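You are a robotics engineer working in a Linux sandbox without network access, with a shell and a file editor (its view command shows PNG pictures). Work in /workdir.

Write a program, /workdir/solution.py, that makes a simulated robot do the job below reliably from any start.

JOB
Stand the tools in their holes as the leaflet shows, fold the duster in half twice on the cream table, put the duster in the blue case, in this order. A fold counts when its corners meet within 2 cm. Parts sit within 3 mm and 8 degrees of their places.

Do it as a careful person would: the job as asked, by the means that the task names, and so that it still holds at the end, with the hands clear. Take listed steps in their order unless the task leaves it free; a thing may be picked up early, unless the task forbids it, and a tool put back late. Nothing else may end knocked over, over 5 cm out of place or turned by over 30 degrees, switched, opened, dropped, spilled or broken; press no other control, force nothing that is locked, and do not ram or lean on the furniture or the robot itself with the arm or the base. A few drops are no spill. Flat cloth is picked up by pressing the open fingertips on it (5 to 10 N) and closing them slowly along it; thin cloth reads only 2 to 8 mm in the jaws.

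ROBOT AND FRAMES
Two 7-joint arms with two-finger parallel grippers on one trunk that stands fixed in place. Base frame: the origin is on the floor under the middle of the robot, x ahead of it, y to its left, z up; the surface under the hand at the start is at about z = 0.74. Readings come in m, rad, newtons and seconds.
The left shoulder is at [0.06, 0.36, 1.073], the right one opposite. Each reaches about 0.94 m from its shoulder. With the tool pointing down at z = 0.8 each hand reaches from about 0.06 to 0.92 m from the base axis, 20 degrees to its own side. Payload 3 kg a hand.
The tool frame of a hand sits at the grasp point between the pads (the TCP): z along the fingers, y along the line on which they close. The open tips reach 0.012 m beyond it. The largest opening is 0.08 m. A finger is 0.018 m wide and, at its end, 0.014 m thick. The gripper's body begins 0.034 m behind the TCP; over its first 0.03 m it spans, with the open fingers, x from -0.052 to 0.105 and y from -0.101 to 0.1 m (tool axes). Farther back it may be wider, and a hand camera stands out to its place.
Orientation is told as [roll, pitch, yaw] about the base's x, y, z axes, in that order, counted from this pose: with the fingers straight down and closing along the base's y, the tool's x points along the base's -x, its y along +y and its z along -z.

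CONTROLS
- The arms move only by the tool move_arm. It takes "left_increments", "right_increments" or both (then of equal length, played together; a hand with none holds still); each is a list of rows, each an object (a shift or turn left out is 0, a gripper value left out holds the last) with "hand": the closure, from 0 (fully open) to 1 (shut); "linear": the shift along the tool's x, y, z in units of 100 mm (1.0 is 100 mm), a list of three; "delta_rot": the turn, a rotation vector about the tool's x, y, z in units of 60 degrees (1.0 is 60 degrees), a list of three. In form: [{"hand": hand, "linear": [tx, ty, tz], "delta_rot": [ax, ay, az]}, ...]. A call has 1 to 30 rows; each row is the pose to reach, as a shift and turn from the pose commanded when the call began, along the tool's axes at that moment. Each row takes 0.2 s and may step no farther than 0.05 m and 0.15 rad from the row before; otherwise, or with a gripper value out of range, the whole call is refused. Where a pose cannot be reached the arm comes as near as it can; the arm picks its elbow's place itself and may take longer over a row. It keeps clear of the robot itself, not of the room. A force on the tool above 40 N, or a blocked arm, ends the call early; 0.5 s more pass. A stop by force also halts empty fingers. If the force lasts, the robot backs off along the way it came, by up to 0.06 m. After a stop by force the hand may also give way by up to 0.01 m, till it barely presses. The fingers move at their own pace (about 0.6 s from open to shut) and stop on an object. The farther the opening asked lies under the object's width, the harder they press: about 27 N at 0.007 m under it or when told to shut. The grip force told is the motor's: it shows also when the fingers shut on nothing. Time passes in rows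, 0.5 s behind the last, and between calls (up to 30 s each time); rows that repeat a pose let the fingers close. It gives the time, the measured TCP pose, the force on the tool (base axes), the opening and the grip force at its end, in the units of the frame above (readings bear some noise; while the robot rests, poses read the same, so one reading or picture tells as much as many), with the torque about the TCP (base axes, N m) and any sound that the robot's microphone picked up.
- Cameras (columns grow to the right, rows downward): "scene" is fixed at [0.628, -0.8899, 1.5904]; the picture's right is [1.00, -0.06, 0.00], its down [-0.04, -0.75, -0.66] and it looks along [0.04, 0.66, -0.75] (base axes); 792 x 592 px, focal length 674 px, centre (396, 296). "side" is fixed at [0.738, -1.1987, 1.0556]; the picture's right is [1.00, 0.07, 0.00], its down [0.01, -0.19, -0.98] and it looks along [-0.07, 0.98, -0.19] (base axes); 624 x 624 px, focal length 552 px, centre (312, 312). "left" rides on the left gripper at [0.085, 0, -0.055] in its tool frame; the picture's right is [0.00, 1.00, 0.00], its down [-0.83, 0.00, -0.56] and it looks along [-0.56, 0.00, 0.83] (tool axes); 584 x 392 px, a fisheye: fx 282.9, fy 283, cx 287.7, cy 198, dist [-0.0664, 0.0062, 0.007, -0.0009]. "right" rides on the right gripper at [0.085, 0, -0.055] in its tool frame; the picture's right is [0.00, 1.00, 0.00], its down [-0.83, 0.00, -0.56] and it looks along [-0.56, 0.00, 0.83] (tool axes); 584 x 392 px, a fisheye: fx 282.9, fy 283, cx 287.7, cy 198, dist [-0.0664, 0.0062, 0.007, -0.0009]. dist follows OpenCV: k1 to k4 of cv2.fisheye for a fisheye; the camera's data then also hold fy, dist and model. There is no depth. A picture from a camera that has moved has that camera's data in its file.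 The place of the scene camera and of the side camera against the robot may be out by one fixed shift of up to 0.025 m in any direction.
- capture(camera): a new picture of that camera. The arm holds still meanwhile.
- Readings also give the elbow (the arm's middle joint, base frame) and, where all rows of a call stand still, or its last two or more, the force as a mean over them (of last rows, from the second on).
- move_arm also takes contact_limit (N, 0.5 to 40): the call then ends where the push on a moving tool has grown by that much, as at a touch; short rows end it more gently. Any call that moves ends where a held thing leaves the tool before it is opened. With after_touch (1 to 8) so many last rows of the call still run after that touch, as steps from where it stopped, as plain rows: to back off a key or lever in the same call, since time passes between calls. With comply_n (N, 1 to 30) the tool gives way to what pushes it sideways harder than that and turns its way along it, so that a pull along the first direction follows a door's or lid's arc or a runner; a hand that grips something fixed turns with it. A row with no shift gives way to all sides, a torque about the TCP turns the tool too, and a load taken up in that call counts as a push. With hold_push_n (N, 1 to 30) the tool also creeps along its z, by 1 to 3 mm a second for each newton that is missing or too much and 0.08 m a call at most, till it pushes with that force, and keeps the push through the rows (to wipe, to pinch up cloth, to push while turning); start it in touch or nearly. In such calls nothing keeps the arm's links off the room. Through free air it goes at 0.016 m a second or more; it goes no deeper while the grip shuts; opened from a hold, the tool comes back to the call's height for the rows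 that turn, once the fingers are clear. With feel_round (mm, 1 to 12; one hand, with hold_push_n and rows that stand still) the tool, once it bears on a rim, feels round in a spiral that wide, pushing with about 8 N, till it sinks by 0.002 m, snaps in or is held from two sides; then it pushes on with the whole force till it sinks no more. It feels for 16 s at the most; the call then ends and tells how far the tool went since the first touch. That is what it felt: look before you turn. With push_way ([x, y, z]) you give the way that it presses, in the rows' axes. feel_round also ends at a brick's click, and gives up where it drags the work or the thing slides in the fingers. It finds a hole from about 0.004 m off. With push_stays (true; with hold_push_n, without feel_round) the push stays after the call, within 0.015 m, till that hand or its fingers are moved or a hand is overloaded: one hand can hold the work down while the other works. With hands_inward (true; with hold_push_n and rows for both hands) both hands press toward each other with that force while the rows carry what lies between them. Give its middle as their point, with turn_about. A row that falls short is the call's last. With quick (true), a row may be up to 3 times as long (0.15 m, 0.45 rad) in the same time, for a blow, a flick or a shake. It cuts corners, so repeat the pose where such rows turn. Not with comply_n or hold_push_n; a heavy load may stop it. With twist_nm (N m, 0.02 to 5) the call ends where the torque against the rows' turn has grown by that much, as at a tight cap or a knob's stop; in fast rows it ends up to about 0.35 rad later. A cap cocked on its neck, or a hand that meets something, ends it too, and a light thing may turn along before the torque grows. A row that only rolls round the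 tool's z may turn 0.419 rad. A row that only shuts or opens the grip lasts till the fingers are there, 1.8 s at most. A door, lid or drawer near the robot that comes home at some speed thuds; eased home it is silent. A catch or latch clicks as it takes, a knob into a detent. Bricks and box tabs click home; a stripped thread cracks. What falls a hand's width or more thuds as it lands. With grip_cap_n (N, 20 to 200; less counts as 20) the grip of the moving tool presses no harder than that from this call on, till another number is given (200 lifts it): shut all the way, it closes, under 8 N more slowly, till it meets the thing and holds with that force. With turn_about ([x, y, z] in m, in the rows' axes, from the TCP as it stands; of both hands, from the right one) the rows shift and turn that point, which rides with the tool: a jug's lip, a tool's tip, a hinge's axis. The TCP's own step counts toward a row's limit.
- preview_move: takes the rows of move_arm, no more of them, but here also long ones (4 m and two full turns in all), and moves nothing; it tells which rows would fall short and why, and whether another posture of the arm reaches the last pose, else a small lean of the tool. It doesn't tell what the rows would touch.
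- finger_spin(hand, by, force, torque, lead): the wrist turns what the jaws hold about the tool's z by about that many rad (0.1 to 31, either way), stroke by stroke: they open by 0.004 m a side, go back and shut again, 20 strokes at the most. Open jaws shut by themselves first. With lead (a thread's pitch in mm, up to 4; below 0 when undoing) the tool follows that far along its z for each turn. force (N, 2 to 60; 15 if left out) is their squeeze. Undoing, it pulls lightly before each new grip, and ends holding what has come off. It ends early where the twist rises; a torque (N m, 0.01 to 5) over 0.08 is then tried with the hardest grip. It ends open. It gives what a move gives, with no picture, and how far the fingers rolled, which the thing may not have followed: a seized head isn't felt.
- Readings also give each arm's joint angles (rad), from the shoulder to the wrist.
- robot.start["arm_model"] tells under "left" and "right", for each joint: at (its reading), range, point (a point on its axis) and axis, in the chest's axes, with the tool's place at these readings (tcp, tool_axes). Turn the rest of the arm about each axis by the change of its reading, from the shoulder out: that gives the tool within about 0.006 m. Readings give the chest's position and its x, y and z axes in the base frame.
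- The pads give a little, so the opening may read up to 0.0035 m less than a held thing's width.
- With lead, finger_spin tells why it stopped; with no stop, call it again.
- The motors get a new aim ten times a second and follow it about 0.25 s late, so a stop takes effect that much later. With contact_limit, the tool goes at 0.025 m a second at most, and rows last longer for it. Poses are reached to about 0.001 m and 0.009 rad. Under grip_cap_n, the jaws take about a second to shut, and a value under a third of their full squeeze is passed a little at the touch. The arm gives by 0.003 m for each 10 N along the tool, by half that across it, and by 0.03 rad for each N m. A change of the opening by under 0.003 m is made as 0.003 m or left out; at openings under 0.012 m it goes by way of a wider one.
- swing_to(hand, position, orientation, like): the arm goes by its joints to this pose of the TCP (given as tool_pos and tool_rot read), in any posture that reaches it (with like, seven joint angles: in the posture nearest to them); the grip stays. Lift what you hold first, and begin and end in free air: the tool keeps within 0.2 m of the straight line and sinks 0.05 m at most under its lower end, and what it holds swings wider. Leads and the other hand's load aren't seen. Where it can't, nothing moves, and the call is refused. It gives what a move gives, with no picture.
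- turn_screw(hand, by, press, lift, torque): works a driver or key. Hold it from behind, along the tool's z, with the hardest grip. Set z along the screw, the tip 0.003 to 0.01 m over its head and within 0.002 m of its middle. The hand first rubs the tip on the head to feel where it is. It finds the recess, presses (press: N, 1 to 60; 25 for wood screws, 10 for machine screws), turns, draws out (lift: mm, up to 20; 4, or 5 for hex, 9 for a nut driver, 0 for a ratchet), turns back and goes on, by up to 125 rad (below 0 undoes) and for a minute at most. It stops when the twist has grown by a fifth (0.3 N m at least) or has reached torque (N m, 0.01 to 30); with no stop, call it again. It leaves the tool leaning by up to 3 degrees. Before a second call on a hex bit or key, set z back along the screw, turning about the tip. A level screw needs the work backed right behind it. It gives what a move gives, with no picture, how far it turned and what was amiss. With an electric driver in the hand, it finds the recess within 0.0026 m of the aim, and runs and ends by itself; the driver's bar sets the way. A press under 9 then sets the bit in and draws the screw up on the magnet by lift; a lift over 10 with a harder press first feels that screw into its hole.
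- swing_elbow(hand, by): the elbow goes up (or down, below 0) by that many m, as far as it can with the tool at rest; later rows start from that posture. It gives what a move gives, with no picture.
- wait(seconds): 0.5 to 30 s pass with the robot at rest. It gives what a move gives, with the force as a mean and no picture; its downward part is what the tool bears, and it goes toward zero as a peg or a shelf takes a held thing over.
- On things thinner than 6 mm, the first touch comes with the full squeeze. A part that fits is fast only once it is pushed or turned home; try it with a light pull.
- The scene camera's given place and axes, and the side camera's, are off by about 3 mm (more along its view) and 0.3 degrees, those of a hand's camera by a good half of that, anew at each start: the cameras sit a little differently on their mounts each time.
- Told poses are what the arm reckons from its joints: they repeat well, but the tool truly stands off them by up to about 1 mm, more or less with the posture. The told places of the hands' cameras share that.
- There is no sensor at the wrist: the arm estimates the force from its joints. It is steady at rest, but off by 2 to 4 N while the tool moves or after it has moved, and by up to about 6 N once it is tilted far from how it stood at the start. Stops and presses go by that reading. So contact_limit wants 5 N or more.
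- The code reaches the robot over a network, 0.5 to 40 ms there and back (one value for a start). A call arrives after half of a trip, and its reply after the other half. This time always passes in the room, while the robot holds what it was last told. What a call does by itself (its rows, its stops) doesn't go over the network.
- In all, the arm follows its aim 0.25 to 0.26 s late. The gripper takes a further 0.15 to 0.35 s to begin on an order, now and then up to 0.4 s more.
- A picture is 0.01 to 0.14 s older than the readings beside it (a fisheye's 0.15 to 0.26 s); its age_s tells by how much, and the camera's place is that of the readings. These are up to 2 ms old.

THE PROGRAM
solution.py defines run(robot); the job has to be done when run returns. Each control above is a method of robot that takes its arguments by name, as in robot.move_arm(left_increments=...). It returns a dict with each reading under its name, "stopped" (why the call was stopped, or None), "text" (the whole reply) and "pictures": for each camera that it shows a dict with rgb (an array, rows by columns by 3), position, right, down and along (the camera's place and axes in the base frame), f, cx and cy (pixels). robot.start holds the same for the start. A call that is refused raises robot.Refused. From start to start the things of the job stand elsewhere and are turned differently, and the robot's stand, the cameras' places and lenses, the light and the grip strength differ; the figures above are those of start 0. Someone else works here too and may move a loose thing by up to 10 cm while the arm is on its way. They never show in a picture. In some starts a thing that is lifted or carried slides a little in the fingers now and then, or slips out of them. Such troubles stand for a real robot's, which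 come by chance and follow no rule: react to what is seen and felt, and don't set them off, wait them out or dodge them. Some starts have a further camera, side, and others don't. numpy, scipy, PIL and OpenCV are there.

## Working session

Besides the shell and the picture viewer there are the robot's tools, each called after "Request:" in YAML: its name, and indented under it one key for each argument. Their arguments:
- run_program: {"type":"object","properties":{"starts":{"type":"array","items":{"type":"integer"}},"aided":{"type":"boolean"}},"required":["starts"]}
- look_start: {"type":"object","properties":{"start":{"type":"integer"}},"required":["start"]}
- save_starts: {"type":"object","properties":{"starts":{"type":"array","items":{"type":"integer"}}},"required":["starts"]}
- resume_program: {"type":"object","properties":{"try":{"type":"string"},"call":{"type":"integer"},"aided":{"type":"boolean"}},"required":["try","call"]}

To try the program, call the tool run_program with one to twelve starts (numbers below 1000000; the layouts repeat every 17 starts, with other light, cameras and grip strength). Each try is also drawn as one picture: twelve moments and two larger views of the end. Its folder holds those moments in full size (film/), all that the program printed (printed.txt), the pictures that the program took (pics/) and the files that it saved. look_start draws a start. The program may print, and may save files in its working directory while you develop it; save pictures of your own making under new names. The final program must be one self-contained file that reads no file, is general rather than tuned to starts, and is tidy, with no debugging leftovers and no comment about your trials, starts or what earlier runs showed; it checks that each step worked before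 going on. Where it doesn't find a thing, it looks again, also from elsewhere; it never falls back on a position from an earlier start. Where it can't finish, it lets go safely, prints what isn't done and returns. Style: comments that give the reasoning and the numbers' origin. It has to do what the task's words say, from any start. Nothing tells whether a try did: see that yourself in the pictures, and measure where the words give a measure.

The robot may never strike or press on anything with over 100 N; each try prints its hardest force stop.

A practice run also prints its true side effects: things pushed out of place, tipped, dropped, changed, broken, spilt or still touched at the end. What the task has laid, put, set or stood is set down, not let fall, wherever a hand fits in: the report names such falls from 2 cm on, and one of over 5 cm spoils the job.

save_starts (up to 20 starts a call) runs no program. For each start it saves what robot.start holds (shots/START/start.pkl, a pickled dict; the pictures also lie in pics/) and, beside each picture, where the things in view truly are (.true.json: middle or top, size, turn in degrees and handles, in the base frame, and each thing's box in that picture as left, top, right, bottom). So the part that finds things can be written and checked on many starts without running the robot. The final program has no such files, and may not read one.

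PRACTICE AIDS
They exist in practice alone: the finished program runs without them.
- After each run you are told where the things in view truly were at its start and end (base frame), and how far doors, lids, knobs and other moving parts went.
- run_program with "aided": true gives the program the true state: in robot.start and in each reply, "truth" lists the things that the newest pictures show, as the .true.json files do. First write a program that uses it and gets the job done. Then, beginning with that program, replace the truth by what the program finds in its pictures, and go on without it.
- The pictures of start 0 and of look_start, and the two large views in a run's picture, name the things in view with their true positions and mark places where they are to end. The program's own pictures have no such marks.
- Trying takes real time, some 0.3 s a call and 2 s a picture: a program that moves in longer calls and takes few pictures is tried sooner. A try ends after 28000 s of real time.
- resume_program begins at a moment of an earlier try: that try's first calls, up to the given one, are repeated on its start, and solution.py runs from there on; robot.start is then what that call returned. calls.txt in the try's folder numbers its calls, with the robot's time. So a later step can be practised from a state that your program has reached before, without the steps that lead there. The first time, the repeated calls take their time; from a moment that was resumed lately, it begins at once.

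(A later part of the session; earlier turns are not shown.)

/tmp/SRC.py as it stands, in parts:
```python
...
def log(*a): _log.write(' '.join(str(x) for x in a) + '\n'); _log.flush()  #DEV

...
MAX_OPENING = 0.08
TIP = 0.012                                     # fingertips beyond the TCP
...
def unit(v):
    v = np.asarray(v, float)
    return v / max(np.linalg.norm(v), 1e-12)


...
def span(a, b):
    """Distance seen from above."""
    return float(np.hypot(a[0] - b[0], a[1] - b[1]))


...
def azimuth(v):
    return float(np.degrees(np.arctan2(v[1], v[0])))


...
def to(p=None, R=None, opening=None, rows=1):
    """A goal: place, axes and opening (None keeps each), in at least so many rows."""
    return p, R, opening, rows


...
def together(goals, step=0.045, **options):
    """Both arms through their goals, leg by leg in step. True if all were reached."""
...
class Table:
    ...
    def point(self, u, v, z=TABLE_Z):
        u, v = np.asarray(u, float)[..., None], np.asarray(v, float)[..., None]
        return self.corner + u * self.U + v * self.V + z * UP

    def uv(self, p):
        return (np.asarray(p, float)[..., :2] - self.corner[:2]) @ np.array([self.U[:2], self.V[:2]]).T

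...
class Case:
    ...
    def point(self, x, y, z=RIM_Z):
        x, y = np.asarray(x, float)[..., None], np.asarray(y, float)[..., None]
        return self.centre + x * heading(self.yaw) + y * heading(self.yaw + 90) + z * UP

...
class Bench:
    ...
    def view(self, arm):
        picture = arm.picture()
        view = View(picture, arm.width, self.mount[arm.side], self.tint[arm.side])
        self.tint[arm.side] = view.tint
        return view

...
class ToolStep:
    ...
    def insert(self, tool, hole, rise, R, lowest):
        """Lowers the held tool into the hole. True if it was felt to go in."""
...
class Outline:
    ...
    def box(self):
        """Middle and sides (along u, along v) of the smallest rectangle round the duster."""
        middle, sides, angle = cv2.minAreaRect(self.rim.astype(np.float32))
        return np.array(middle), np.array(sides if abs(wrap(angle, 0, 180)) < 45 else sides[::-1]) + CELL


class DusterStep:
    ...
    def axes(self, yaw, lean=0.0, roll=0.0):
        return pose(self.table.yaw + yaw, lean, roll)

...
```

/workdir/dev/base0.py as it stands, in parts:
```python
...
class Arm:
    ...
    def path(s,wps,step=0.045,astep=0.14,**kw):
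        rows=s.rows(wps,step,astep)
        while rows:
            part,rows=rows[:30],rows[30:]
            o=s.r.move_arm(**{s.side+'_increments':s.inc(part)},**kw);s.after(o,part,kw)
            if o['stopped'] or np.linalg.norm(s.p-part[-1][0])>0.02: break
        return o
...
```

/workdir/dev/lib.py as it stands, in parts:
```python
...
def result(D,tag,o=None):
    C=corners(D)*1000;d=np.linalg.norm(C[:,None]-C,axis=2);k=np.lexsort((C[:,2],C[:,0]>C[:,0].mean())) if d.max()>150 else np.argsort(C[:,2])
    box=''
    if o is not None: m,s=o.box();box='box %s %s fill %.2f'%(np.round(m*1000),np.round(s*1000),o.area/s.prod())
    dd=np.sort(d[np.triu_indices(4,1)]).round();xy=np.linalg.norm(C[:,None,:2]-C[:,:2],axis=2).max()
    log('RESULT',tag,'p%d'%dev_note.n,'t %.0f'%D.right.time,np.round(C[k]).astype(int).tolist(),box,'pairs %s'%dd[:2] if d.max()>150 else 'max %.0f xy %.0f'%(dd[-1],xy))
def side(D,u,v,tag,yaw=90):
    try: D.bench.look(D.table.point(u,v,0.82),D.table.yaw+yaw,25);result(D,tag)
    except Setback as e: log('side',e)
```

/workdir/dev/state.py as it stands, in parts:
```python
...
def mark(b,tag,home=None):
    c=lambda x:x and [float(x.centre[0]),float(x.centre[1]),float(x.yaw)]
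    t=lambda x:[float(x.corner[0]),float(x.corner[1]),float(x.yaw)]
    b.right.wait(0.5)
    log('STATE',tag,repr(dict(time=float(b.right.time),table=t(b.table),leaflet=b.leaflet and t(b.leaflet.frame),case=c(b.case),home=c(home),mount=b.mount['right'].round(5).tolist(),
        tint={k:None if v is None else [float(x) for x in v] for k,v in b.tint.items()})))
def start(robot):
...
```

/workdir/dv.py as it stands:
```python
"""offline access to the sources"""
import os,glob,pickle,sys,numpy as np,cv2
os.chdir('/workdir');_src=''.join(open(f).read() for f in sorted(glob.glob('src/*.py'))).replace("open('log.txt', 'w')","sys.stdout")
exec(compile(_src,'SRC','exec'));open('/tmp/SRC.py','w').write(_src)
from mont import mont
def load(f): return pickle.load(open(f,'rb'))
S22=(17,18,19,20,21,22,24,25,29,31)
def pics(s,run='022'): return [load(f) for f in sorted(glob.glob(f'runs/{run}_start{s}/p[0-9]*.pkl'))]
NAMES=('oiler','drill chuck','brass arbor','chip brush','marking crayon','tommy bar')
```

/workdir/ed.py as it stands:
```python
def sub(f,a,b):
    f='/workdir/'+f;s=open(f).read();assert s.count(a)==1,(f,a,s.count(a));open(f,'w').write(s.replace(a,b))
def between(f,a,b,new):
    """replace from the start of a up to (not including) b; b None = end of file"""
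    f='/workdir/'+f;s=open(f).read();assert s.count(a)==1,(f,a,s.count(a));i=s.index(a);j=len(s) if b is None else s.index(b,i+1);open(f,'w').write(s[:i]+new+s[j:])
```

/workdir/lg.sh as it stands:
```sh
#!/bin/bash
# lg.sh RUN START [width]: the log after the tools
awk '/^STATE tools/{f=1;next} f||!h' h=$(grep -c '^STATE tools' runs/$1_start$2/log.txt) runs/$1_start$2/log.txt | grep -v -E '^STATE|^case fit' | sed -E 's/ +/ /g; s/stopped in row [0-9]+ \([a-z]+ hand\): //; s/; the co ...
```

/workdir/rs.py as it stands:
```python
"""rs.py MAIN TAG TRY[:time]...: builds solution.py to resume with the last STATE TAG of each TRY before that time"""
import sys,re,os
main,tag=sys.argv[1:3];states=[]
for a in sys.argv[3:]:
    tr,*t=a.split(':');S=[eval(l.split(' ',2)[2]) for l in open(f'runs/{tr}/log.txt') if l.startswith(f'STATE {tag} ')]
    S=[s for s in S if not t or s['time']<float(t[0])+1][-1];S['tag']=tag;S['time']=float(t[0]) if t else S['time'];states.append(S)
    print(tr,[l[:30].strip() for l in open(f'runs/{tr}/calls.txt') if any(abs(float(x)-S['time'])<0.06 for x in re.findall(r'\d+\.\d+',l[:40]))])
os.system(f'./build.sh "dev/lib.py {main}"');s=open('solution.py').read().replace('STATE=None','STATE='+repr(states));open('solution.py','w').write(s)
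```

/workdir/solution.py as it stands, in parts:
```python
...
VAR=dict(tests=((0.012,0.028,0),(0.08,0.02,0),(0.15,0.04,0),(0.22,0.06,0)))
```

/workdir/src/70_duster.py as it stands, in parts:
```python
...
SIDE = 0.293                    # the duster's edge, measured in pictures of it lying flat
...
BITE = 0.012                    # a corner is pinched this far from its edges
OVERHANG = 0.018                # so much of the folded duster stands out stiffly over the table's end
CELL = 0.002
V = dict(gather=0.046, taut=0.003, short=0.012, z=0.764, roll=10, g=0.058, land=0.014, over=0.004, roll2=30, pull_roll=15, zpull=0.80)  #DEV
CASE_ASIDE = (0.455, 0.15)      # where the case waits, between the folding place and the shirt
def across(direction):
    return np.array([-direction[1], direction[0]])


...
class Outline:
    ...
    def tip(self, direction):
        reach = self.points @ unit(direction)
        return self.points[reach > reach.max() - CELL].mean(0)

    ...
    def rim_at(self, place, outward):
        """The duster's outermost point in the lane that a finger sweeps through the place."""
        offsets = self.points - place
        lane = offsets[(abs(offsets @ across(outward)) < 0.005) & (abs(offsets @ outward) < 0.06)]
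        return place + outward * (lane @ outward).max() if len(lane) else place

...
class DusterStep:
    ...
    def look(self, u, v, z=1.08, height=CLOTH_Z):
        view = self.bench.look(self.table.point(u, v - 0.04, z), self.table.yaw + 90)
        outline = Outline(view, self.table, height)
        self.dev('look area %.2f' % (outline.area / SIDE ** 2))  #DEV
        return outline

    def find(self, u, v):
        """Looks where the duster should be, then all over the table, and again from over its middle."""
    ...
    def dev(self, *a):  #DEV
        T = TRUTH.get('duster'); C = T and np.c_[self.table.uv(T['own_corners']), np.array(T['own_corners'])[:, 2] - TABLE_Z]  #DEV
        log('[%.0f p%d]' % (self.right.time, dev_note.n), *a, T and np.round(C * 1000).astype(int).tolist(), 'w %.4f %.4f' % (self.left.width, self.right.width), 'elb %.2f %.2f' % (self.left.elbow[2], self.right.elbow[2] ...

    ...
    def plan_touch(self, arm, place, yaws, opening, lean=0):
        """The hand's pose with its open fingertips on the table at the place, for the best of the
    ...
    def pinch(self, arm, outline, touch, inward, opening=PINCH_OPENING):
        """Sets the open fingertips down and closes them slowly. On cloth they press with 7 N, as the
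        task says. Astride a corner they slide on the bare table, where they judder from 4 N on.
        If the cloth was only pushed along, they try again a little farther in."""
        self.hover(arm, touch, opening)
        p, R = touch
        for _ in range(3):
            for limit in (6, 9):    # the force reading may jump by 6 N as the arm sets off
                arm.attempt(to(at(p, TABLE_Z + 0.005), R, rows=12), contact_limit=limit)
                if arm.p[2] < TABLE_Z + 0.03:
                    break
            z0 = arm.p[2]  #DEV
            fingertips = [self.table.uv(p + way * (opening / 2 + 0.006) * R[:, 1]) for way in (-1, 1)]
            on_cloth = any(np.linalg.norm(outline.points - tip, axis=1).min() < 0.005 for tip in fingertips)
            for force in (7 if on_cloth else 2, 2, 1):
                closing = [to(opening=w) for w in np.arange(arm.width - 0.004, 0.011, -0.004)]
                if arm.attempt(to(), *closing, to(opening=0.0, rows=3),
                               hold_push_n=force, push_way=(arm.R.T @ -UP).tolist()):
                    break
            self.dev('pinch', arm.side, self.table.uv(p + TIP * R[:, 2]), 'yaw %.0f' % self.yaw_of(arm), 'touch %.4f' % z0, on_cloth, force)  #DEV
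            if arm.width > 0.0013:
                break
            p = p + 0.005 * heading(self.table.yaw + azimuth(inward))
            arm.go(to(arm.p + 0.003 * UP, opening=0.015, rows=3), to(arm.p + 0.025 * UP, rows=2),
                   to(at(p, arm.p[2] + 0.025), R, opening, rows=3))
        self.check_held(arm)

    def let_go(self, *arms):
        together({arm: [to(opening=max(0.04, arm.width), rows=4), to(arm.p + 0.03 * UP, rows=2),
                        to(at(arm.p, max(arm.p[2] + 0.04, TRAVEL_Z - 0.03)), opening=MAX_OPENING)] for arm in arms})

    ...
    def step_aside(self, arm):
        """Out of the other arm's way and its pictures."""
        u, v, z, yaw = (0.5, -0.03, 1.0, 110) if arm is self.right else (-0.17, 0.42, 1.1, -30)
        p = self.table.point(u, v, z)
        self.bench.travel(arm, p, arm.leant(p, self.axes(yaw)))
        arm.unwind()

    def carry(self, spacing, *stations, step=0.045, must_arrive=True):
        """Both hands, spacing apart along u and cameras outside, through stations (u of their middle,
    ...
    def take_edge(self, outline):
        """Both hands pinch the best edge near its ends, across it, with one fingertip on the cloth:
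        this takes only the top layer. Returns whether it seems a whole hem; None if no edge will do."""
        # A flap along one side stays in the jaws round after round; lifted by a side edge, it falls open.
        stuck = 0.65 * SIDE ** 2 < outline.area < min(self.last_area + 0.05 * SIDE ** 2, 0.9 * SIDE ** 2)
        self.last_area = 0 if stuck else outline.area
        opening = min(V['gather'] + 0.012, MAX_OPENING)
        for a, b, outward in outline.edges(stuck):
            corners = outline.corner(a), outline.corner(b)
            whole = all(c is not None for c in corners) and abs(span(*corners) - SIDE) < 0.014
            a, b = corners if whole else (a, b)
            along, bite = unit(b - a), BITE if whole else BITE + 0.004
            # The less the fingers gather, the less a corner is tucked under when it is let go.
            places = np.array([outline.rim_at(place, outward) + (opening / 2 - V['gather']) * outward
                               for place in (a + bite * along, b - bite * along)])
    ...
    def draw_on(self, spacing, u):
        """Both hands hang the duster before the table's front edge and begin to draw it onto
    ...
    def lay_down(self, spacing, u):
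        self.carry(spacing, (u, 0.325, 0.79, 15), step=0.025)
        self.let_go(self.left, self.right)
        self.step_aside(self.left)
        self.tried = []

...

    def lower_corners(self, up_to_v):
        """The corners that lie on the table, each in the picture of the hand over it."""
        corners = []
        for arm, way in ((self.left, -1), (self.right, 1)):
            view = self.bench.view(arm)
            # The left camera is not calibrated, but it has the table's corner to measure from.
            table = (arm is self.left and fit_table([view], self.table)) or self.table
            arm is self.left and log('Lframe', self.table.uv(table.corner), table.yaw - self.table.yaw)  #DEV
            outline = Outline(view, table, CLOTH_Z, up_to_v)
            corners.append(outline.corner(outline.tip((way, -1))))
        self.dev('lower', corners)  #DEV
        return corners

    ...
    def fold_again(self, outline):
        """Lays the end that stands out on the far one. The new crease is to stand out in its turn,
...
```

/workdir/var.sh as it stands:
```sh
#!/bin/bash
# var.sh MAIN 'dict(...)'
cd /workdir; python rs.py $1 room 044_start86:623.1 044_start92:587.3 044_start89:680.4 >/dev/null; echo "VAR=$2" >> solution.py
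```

```bash
cd /workdir
cp src/70_duster.py dev/old70d.py
python - <<'E'
import sys; sys.path.insert(0,'/workdir')
from ed import *
f='src/70_duster.py'
sub(f,"V = dict(gather=0.046,","V = dict(mid=0.032, bias=0.0, gather=0.030,")
sub(f,"opening = min(V['gather'] + 0.012, MAX_OPENING)","opening = V['gather'] + 0.014")
sub(f,"    def lower_corners(self, up_to_v):",'''    def take_middle(self, outline, near, far):
        """Both hands pinch the side hems at their middles, with both fingertips on the cloth."""
        along = unit(far - near)
        self.step_aside(self.right)
        for arm, corner, way in ((self.left, near, 1), (self.right, far, -1)):
            place = outline.rim_at(corner + (SIDE / 2 + V['bias']) * across(along), -way * along) + way * BITE * along
            touch = self.plan_touch(arm, place, [azimuth(way * along)], V['mid'])
            self.pinch(arm, outline, touch, way * along, V['mid'])

    def draw_halves(self, spacing, u):
        self.carry(spacing, (u, 0.16, 0.85, 0), (u, 0.09, 0.93, 0), step=0.025)
        self.carry(spacing, (u, 0.04, 0.93, -40), (u, -0.04, 0.92, -50), (u, -0.04, 0.84, -50), step=0.03, must_arrive=False)
        self.bench.view(self.right)  #DEV
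        self.carry(spacing, (u, 0.04, 0.82, -35), (u, 0.13, 0.80, 0), (u, 0.235, 0.785, 0), step=0.02)

    def lower_corners(self, up_to_v):''')
E
cat > dev/m15.py <<'E'
def run(robot):
    V.update(VAR);b,D,tag=start(robot);L,R,tb=D.left,D.right,D.table
    spacing=span(L.p,R.p)-0.004
    D.draw_on(spacing,0.175);D.lay_down(spacing,0.175)
    o=D.find(0.17,0.19);near,far=o.corner(o.tip((-1,-1))),o.corner(o.tip((1,-1)));log('corners',near,far)
    D.take_middle(o,near,far);b.view(R);spacing=span(L.p,R.p)+0.002;u=SIDE/2-OVERHANG+0.007
    D.draw_halves(spacing,u);b.view(R);result(D,'drawn')
    D.carry(spacing,(u,0.25,0.768,0),step=0.01);D.let_go(L,R);D.step_aside(L)
    o=D.look(0.13,0.18,1.02);result(D,'fold1',o);side(D,0.25,-0.01,'far');side(D,0.03,0.0,'near')
    D.fold_again(o)
    o=D.look(0.07,0.18,0.98,0.748);result(D,'fold2',o);side(D,0.24,0.1,'end',170)
E
./var.sh dev/m15.py 'dict()'; cat pz.py
```

```text
"""pz.py RUN:n,n,... ...: raw hand pictures with the true corners -> v/a.png"""
from dv import *
ims=[];lab=[]
for a in sys.argv[1:]:
    run,ns=a.split(':');run=glob.glob(f'runs/{run}*')[0]
    for n in ns.split(','):
        pic,T,p,R=load(f'{run}/p{int(n):03d}.pkl');v=View(pic,0.08);im=pic['rgb'][...,::-1].copy()
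        for j,c in enumerate(T.get('duster',{}).get('own_corners',[])): cv2.circle(im,tuple(int(x) for x in v.pixel(c)),1,[(0,0,255),(255,0,0),(0,160,0),(255,0,255)][j],-1)
        ims.append(im[:330]);lab.append(f'{run[5:]} {n}')
mont(ims,3,1,'v/a.png',lab)
```

Request:
resume_program:
  try: "044_start89"
  call: 306
  aided: true

```text
start 89: the program crashed; ended at 739 s after 20 calls; force stops 0; side effects: wiper is still touched; picture: runs/057_start89/film.png
truly, at the start (base frame, m): blue case middle [0.447, -0.242, 0.753], turned -46.0 degrees; oiler middle [0.524, -0.049, 0.784], turned -44.0 degrees; drill chuck middle [0.635, -0.088, 0.766], turned 68.0 degrees; brass arbor middle [0.616, -0.138, 0.773], turned -44.0 degrees; chip brush middle [0.499, -0.025, 0.787], turned -44.0 degrees; marking crayon middle [0.595, -0.117, 0.781], turned -44.0 degrees; tommy bar middle [0.548, -0.073, 0.778], turned -44.0 degrees; duster middle [0.62, -0.355, 0.755], its own corners [[0.659, -0.246, 0.741], [0.687, -0.33, 0.741], [0.621, -0.457, 0.741], [0.51, -0.356, 0.741]], 33% lying open; cream table top [0.923, -0.47, 0.74], turned -45.0 degrees; blue case inside top [0.43, -0.258, 0.744], turned -46.0 degrees; tool block middle [0.558, -0.082, 0.749], turned -44.0 degrees
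truly, at the end (base frame, m): blue case middle [0.654, -0.451, 0.753], turned -44.0 degrees; oiler middle [0.665, -0.333, 0.784], turned -92.0 degrees; drill chuck middle [0.691, -0.357, 0.772], turned -18.0 degrees; brass arbor middle [0.715, -0.381, 0.773], turned -61.0 degrees; chip brush middle [0.736, -0.402, 0.787], turned -12.0 degrees; marking crayon middle [0.756, -0.42, 0.781], turned 10.0 degrees; tommy bar middle [0.775, -0.44, 0.778], turned 65.0 degrees; duster middle [0.501, -0.212, 0.744], its own corners [[0.298, -0.208, 0.741], [0.494, -0.028, 0.771], [0.702, -0.208, 0.755], [0.51, -0.417, 0.741]], 93% lying open; blue case inside top [0.638, -0.468, 0.744], turned -44.0 degrees; tool block middle [0.558, -0.082, 0.749], turned -44.0 degrees; blue work t-shirt middle [0.933, -0.569, 0.784], its own corners (two of the hem, then the upper outer ends) [[0.873, -0.64, 0.743], [0.928, -0.549, 0.742], [0.964, -0.714, 0.752], [0.843, -0.575, 0.741]], the middle of its top edge [1.032, -0.515, 0.745], 12% lying open
Traceback (most recent call last):
  File "solution.py", line 1741, in run
    D.take_middle(o,near,far);b.view(R);spacing=span(L.p,R.p)+0.002;u=SIDE/2-OVERHANG+0.007
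    ~~~~~~~~~~~~~^^^^^^^^^^^^
  File "solution.py", line 1581, in take_middle
    self.pinch(arm, outline, touch, way * along, V['mid'])
    ~~~~~~~~~~^^^^^^^^^^^^^^^^^^^^^^^^^^^^^^^^^^^^^^^^^^^^
  File "solution.py", line 1411, in pinch
    self.hover(arm, touch, opening)
    ~~~~~~~~~~^^^^^^^^^^^^^^^^^^^^^
  File "solution.py", line 1380, in hover
    raise Setback(f'the {arm.side} hand cannot get at the duster')
<run_path>.Setback: the right hand cannot get at the duster
```

```bash
cd /workdir; ./lg.sh 057 89 250; python pz.py 057_start89:1
```

```text
Q (0.175, 0.09, 1.06, 0) [ 2.4 0.7 -1.5 1.9 0.8 1.1 -0.1] [ 0.2 -0.3 -0.3 2.4 -0.1 1. -2.4] w 0.0023 0.0028
Q (0.175, -0.04, 0.92, -50) [ 2. 0.7 -0.9 1.9 1.8 1. -0.7] [ 0.1 -0.3 -0.5 2.8 -0.2 0.6 -2.5] w 0.0023 0.0028
Q (0.175, 0.13, 0.83, 0) [ 2.2 1. -1.1 2. 1.3 0.8 -0.4] [ 0.3 0.3 -0.3 2.5 0.2 0.4 -2.5] w 0.0023 0.0028
Q (0.175, 0.325, 0.79, 15) [ 2. 1.2 -1.1 2.1 1.3 0.7 -0.7] [ 0.2 0.6 0. 2. 0.5 0.3 -2.6] w 0.0023 0.0028
[701] swing left [0.4036 0.1784 1.0992] [ 0.492 -0.517 -0.007 2.51 -0.002 1.141 -0.815] None
[706 p1] look area 1.00 [[31, 65, 1], [41, 335, 32], [315, 355, 15], [327, 71, 1]] w 0.0800 0.0798 elb 1.39 1.39
corners [0.0303 0.0633] [0.3286 0.0726]
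[712] swing right [ 0.5614 -0.6106 0.9983] [-0.447 0.119 -0.017 2.115 0.003 0.908 -1.606] None
[727 p1] pinch left [0.0439 0.2103] yaw 2 touch 0.7540 True 7 [[31, 65, 1], [41, 335, 32], [315, 355, 15], [327, 71, 1]] w 0.0012 0.0798 elb 1.27 1.38
[739 p1] pinch left [0.0489 0.2105] yaw 1 touch 0.7539 True 7 [[31, 65, 1], [41, 335, 32], [315, 355, 15], [327, 71, 1]] w 0.0018 0.0798 elb 1.26 1.38
```

View /workdir/v/a.png

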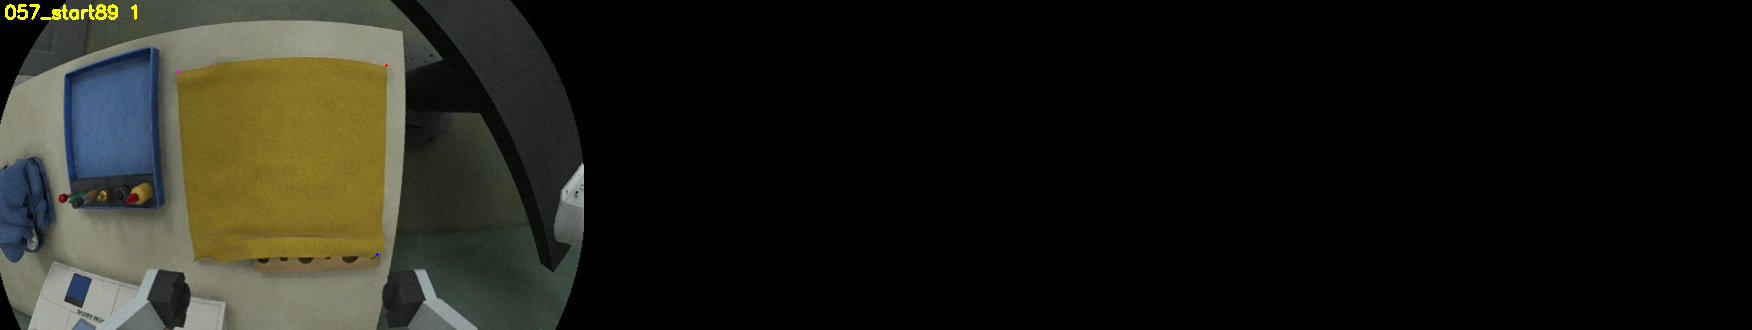

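```bash
cd /workdir; python - <<'E'
import sys; sys.path.insert(0,'/workdir')
from ed import *
f='src/70_duster.py'
sub(f,"self.carry(spacing, (u, 0.325, 0.79, 15), step=0.025)","self.carry(spacing, (u, 0.29, 0.78, 5), step=0.025)")
sub(f,"            self.dev('pinch', arm.side,","            V.get('film') and self.bench.view(arm)  #DEV\n            self.dev('pinch', arm.side,")
E
sed -i 's/D.draw_on(spacing,0.175);D.lay_down(spacing,0.175)/D.draw_on(spacing,0.165);D.lay_down(spacing,0.165)/' dev/m15.py
./var.sh dev/m15.py 'dict(film=1,mid=0.04)'
```

```text
(no output)
```

Request:
resume_program:
  try: "044_start89"
  call: 306
  aided: true

```text
start 89: the program ran to its end; ended at 802 s after 61 calls; force stops 0; side effects: none; picture: runs/058_start89/film.png
truly, at the start (base frame, m): blue case middle [0.447, -0.242, 0.753], turned -46.0 degrees; oiler middle [0.524, -0.049, 0.784], turned -44.0 degrees; drill chuck middle [0.635, -0.088, 0.766], turned 68.0 degrees; brass arbor middle [0.616, -0.138, 0.773], turned -44.0 degrees; chip brush middle [0.499, -0.025, 0.787], turned -44.0 degrees; marking crayon middle [0.595, -0.117, 0.781], turned -44.0 degrees; tommy bar middle [0.548, -0.073, 0.778], turned -44.0 degrees; duster middle [0.62, -0.355, 0.755], its own corners [[0.659, -0.246, 0.741], [0.687, -0.33, 0.741], [0.621, -0.457, 0.741], [0.51, -0.356, 0.741]], 33% lying open; cream table top [0.923, -0.47, 0.74], turned -45.0 degrees; blue case inside top [0.43, -0.258, 0.744], turned -46.0 degrees; tool block middle [0.558, -0.082, 0.749], turned -44.0 degrees
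truly, at the end (base frame, m): blue case middle [0.654, -0.451, 0.753], turned -44.0 degrees; oiler middle [0.665, -0.333, 0.784], turned -92.0 degrees; drill chuck middle [0.691, -0.357, 0.772], turned -18.0 degrees; brass arbor middle [0.715, -0.381, 0.773], turned -61.0 degrees; chip brush middle [0.736, -0.402, 0.787], turned -12.0 degrees; marking crayon middle [0.756, -0.42, 0.781], turned 10.0 degrees; tommy bar middle [0.775, -0.44, 0.778], turned 65.0 degrees; duster middle [0.404, -0.154, 0.746], its own corners [[0.41, -0.246, 0.756], [0.399, -0.233, 0.764], [0.411, -0.255, 0.742], [0.409, -0.255, 0.743]], 26% lying open; blue case inside top [0.638, -0.468, 0.744], turned -44.0 degrees; tool block middle [0.558, -0.082, 0.749], turned -44.0 degrees
```

```bash
cd /workdir; ./lg.sh 058 89 250 | grep -v ^Q; ls runs/058_start89/; python pz.py 058_start89:$(ls runs/058_start89/p*.pkl | sed -E 's/.*p0*([0-9]+).pkl/\1/' | head -12 | paste -sd,)
```

```text
[701] swing left [0.4035 0.1794 1.0997] [ 0.485 -0.515 -0.002 2.508 0. 1.147 -0.827] None
[706 p1] look area 0.99 [[21, 26, 1], [27, 305, 11], [308, 317, 15], [316, 30, 1]] w 0.0800 0.0798 elb 1.39 1.39
corners [0.0194 0.0246] [0.3177 0.0324]
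[710] swing right [ 0.5606 -0.6132 1.0008] [-0.443 0.12 -0.026 2.105 0.009 0.927 -1.607] None
[727 p2] pinch left [0.0359 0.1716] yaw 1 touch 0.7541 True 7 [[15, 41, 1], [25, 293, 10], [308, 317, 15], [311, 30, 1]] w 0.0030 0.0798 elb 1.26 1.38
[743 p3] pinch right [0.2981 0.1784] yaw -178 touch 0.7542 True 7 [[19, 41, 1], [25, 293, 11], [311, 308, 11], [315, 47, 1]] w 0.0028 0.0030 elb 1.26 1.30
RESULT drawn p6 t 756 [[-8, 112, -5], [-13, 114, 0], [286, 112, 1], [283, 111, 2]] pairs [3. 7.]
[767 p7] look area 0.52 [[-13, 125, 0], [-8, 123, -6], [285, 121, 2], [282, 120, 3]] w 0.0798 0.0798 elb 1.38 1.39
RESULT fold1 p7 t 767 [[-8, 123, -6], [-13, 125, 0], [285, 121, 2], [282, 120, 3]] box [133. 190.] [308. 156.] fill 0.93 pairs [3. 8.]
RESULT far p8 t 770 [[-8, 123, -6], [-13, 125, 0], [285, 121, 2], [282, 120, 3]] pairs [3. 8.]
RESULT near p9 t 775 [[-8, 123, -6], [-13, 125, 0], [285, 121, 2], [282, 120, 3]] pairs [3. 8.]
[782 p9] scoop 0.1750000000000002 [[-13, 125, 0], [-8, 123, -6], [285, 121, 2], [282, 120, 3]] w 0.0798 0.0025 elb 1.38 1.29
[787 p10] far end 0.13100000000000017 0.11300000000000023 -0.13 -0.01839999999999987 [[-29, 127, 83], [-54, 125, 71], [142, 117, 3], [139, 115, 4]] w 0.0798 0.0025 elb 1.38 1.37
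[797 p11] look area 0.25 [[135, 122, 16], [118, 124, 24], [142, 117, 2], [140, 115, 3]] w 0.0798 0.0800 elb 1.38 1.37
RESULT fold2 p11 t 797 [[142, 117, 2], [140, 115, 3], [135, 122, 16], [118, 124, 24]] box [ 67. 185.] [148. 156.] fill 0.92 max 33 xy 25
RESULT end p12 t 802 [[142, 117, 2], [140, 115, 3], [135, 122, 16], [118, 124, 24]] max 33 xy 25
calls.txt
film
film.png
log.txt
p001.pkl
p002.pkl
p003.pkl
p004.pkl
p005.pkl
p006.pkl
p007.pkl
p008.pkl
p009.pkl
p010.pkl
p011.pkl
p012.pkl
pics
printed.txt
solution.py
```

View /workdir/v/a.png

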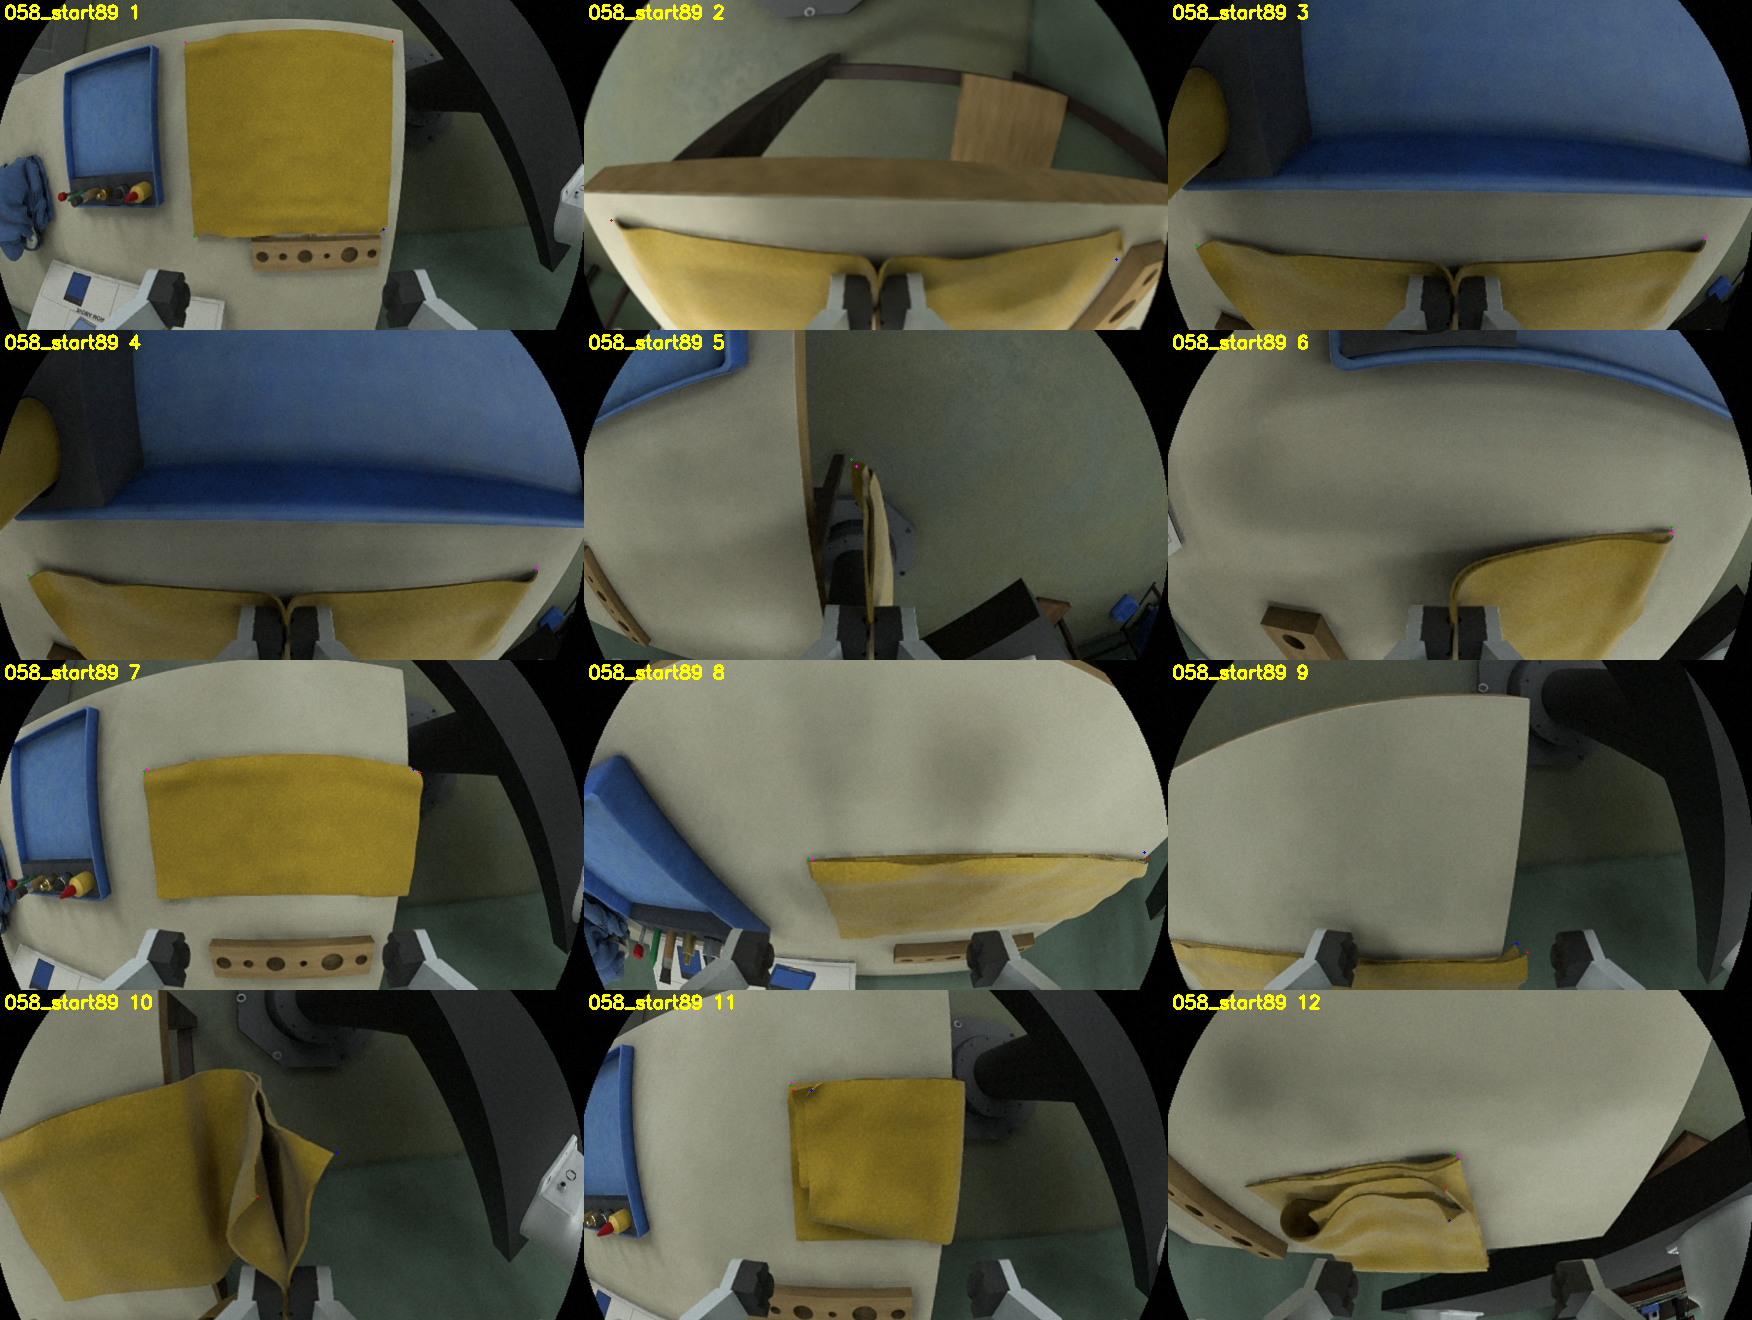

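```bash
cd /workdir
cat > dev/m16.py <<'E'
def carry2(D,spacing,*stations,step=0.03,lean=20):
    L,R=D.left,D.right
    ok=together({arm:[to(D.table.point(u,v+way*spacing/2,z),D.axes(-90*way,lean,roll*way)) for u,v,z,roll in stations] for arm,way in ((L,1),(R,-1))},step)
    log('Q2',ok,stations[-1],L.joints.round(1),R.joints.round(1),'w %.4f %.4f'%(L.width,R.width))
def tent2(D,o):
    b,L,R=D.bench,D.left,D.right
    near,far=o.corner(o.tip((-1,-1))),o.corner(o.tip((1,-1)));log('corners',near,far)
    m,s=o.box();D.step_aside(R)
    for arm,way in ((L,1),(R,-1)):
        out=np.array([0,way]);place=o.rim_at(m+out*s[1]/2,out)-V['bite2'][arm is R]*out
        Rr=D.axes(-90*way,20);D.pinch(arm,o,(D.table.point(*place)-TIP*Rr[:,2],Rr),-out,V['mid2'])
    spacing=span(L.p,R.p);v=D.table.uv((L.p+R.p)/2)[1];log('spacing',spacing)
    carry2(D,spacing,(m[0],v,0.83,0),step=0.015);b.view(R);b.view(L);result(D,'half up')
    carry2(D,spacing,(m[0]+0.04,v,0.91,0),(0.27,v+0.03,0.91,0));b.view(R);result(D,'hung')
    carry2(D,spacing,(0.25,v+0.03,0.885,0),(0.16,v+0.04,0.85,0),step=0.015);b.view(R);result(D,'touch')
    carry2(D,spacing,(0.05,v+0.05,0.80,0),(-0.012,v+0.05,0.775,0),step=0.015);b.view(R);result(D,'laid')
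    D.let_go(L,R);D.step_aside(L)
def run(robot):
    V.update(VAR);b,D,tag=start(robot);L,R,tb=D.left,D.right,D.table
    spacing=span(L.p,R.p)-0.004
    D.draw_on(spacing,0.165);D.lay_down(spacing,0.165)
    o=D.find(0.17,0.19);near,far=o.corner(o.tip((-1,-1))),o.corner(o.tip((1,-1)));log('corners',near,far)
    D.take_middle(o,near,far);spacing=span(L.p,R.p)+0.002;u=0.16
    D.carry(spacing, (u, 0.16, 0.85, 0), (u, 0.09, 0.93, 0), step=0.025)
    D.carry(spacing, (u, 0.04, 0.93, -40), (u, -0.04, 0.92, -50), (u, -0.04, 0.84, -50), step=0.03, must_arrive=False)
    D.carry(spacing, (u, 0.04, 0.82, -35), (u, 0.11, 0.795, 0), (u, 0.165, 0.768, 0), step=0.02)
    D.let_go(L,R);D.step_aside(L)
    o=D.look(0.15,0.12,1.02);result(D,'fold1',o);mark(b,'fold1',D.home);V['film']=1
    tent2(D,o)
    o=D.look(0.07,0.16,0.98,0.748);result(D,'fold2',o);side(D,0.24,0.1,'end',170)
E
./var.sh dev/m16.py 'dict(mid=0.04,bias=-0.005,mid2=0.04,bite2=(0.013,0.012))'
cat > allp.sh <<'E'
#!/bin/bash
# allp.sh RUN_startN [first] [count]
cd /workdir; python pz.py $1:$(ls runs/$1/p*.pkl | sed -E 's/.*p0*([0-9]+).pkl/\1/' | tail -n +${2:-1} | head -${3:-12} | paste -sd,)
E
chmod +x allp.sh
```

```text
(no output)
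```

Request:
resume_program:
  try: "044_start89"
  call: 306
  aided: true

```text
start 89: the program ran to its end; ended at 853 s after 75 calls; force stops 0; side effects: none; picture: runs/059_start89/film.png
truly, at the start (base frame, m): blue case middle [0.447, -0.242, 0.753], turned -46.0 degrees; oiler middle [0.524, -0.049, 0.784], turned -44.0 degrees; drill chuck middle [0.635, -0.088, 0.766], turned 68.0 degrees; brass arbor middle [0.616, -0.138, 0.773], turned -44.0 degrees; chip brush middle [0.499, -0.025, 0.787], turned -44.0 degrees; marking crayon middle [0.595, -0.117, 0.781], turned -44.0 degrees; tommy bar middle [0.548, -0.073, 0.778], turned -44.0 degrees; duster middle [0.62, -0.355, 0.755], its own corners [[0.659, -0.246, 0.741], [0.687, -0.33, 0.741], [0.621, -0.457, 0.741], [0.51, -0.356, 0.741]], 33% lying open; cream table top [0.923, -0.47, 0.74], turned -45.0 degrees; blue case inside top [0.43, -0.258, 0.744], turned -46.0 degrees; tool block middle [0.558, -0.082, 0.749], turned -44.0 degrees
truly, at the end (base frame, m): blue case middle [0.654, -0.451, 0.753], turned -44.0 degrees; oiler middle [0.665, -0.333, 0.784], turned -92.0 degrees; drill chuck middle [0.691, -0.357, 0.772], turned -18.0 degrees; brass arbor middle [0.715, -0.381, 0.773], turned -61.0 degrees; chip brush middle [0.736, -0.402, 0.787], turned -12.0 degrees; marking crayon middle [0.756, -0.42, 0.781], turned 10.0 degrees; tommy bar middle [0.775, -0.44, 0.778], turned 65.0 degrees; duster middle [0.37, -0.186, 0.756], its own corners [[0.33, -0.271, 0.742], [0.459, -0.261, 0.748], [0.467, -0.209, 0.742], [0.433, -0.22, 0.763]], 33% lying open; blue case inside top [0.638, -0.468, 0.744], turned -44.0 degrees; tool block middle [0.558, -0.082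, 0.749], turned -44.0 degrees
```

```bash
cd /workdir; ./lg.sh 059 89 250 | grep -v '^Q '; ./allp.sh 059_start89 2
```

```text
[701] swing left [0.4035 0.1794 1.0997] [ 0.485 -0.515 -0.002 2.508 0. 1.147 -0.827] None
[706 p1] look area 0.99 [[21, 26, 1], [27, 305, 11], [308, 317, 15], [316, 30, 1]] w 0.0800 0.0798 elb 1.39 1.39
corners [0.019 0.0246] [0.3179 0.0328]
[710] swing right [ 0.5579 -0.6123 1.0019] [-0.442 0.106 -0.028 2.124 0.002 0.909 -1.599] None
[727 p1] pinch left [0.0359 0.1666] yaw 2 touch 0.7539 True 7 [[21, 26, 1], [27, 305, 11], [308, 317, 15], [316, 30, 1]] w 0.0016 0.0798 elb 1.26 1.38
[743 p1] pinch right [0.2981 0.1738] yaw -179 touch 0.7542 True 7 [[21, 26, 1], [27, 305, 11], [308, 317, 15], [316, 30, 1]] w 0.0009 0.0030 elb 1.26 1.31
[762 p2] look area 0.34 [[79, 40, 1], [254, 170, 11], [344, 49, 1], [349, 53, 1]] w 0.0798 0.0800 elb 1.38 1.40
RESULT fold1 p2 t 762 [[79, 40, 1], [254, 170, 11], [344, 49, 1], [349, 53, 1]] box [206. 69.] [257. 169.] fill 0.67 pairs [ 6. 151.]
corners [0.0733 0.0356] None
[783 p3] pinch left [0.2061 0.139 ] yaw -90 touch 0.7569 True 7 [[79, 40, 1], [248, 168, 9], [348, 60, 1], [352, 65, 1]] w 0.0007 0.0800 elb 1.13 1.38
[798 p4] pinch left [0.2061 0.134 ] yaw -90 touch 0.7574 True 7 [[79, 39, 1], [250, 165, 2], [345, 73, 1], [346, 79, 1]] w 0.0025 0.0800 elb 1.13 1.38
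[817 p5] pinch right [0.2061 0.03 ] yaw 90 touch 0.7563 True 7 [[86, 28, 1], [251, 165, 2], [345, 73, 1], [344, 78, 2]] w 0.0023 0.0018 elb 1.13 1.32
spacing 0.11349171775949117
Q2 True (np.float64(0.2061130255460739), np.float64(0.08202670560178471), 0.83, 0) [ 1.1 1. -0.2 1.2 0.6 1. -1.7] [-0.8 0.2 0.3 2.7 -1.8 -0.3 0.5] w 0.0023 0.0018
RESULT half up p7 t 822 [[124, 17, 1], [253, 169, 9], [333, 84, 1], [319, 87, 4]] pairs [ 14. 105.]
Q2 True (0.27, np.float64(0.11202670560178471), 0.91, 0) [ 0.9 1.3 -0.2 0.5 0.5 1.4 -1.6] [-0.3 0.2 -0. 2.3 -2.5 -0.6 1.5] w 0.0023 0.0018
RESULT hung p8 t 824 [[286, 139, 1], [234, 158, 9], [289, 114, 35], [263, 42, 44]] max 125 xy 120
Q2 True (0.16, np.float64(0.12202670560178472), 0.85, 0) [ 0.9 0.8 0. 1.5 0.4 0.8 -1.8] [-0.5 0.1 0.3 2.8 -1.8 -0.3 0.8] w 0.0023 0.0018
RESULT touch p9 t 828 [[215, 47, 1], [281, 168, 1], [232, 160, 10], [268, 138, 19]] max 138 xy 138
Q2 True (-0.012, np.float64(0.1320267056017847), 0.775, 0) [ 0.8 0.5 0.2 2.2 0.7 0.4 -2. ] [-1.1 0.8 1.1 2.9 -2.4 0.6 1.4] w 0.0023 0.0021
RESULT laid p10 t 833 [[96, 48, 3], [148, 188, 3], [179, 146, 8], [128, 154, 25]] max 149 xy 149
[840] ! right p [ 0.2737 -0.1754 0.8699] off [-0.134 -0.0185 -0.0315] ang 37.6 q [-2.396 0.18 2.697 2.96 -2.033 -0.091 1.557] F [-3. 1. 0.3] right hand out of reach, approached as far as the arm can: row 1 (row 1: the arm can't take that pose from th
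[846] swing right [ 0.4076 -0.1565 0.9499] [ 0.534 -0.082 0.023 2.461 -0.079 1.068 -0.176] None
[848 p11] look area 0.32 [[96, 48, 2], [180, 146, 8], [149, 189, 2], [133, 157, 23]] w 0.0800 0.0800 elb 1.39 1.39
RESULT fold2 p11 t 848 [[96, 48, 2], [133, 157, 23], [149, 189, 2], [180, 146, 8]] box [ 71. 129.] [205. 187.] fill 0.71 pairs [41. 51.]
RESULT end p12 t 853 [[96, 48, 2], [133, 157, 23], [149, 189, 2], [180, 146, 8]] pairs [41. 51.]
```

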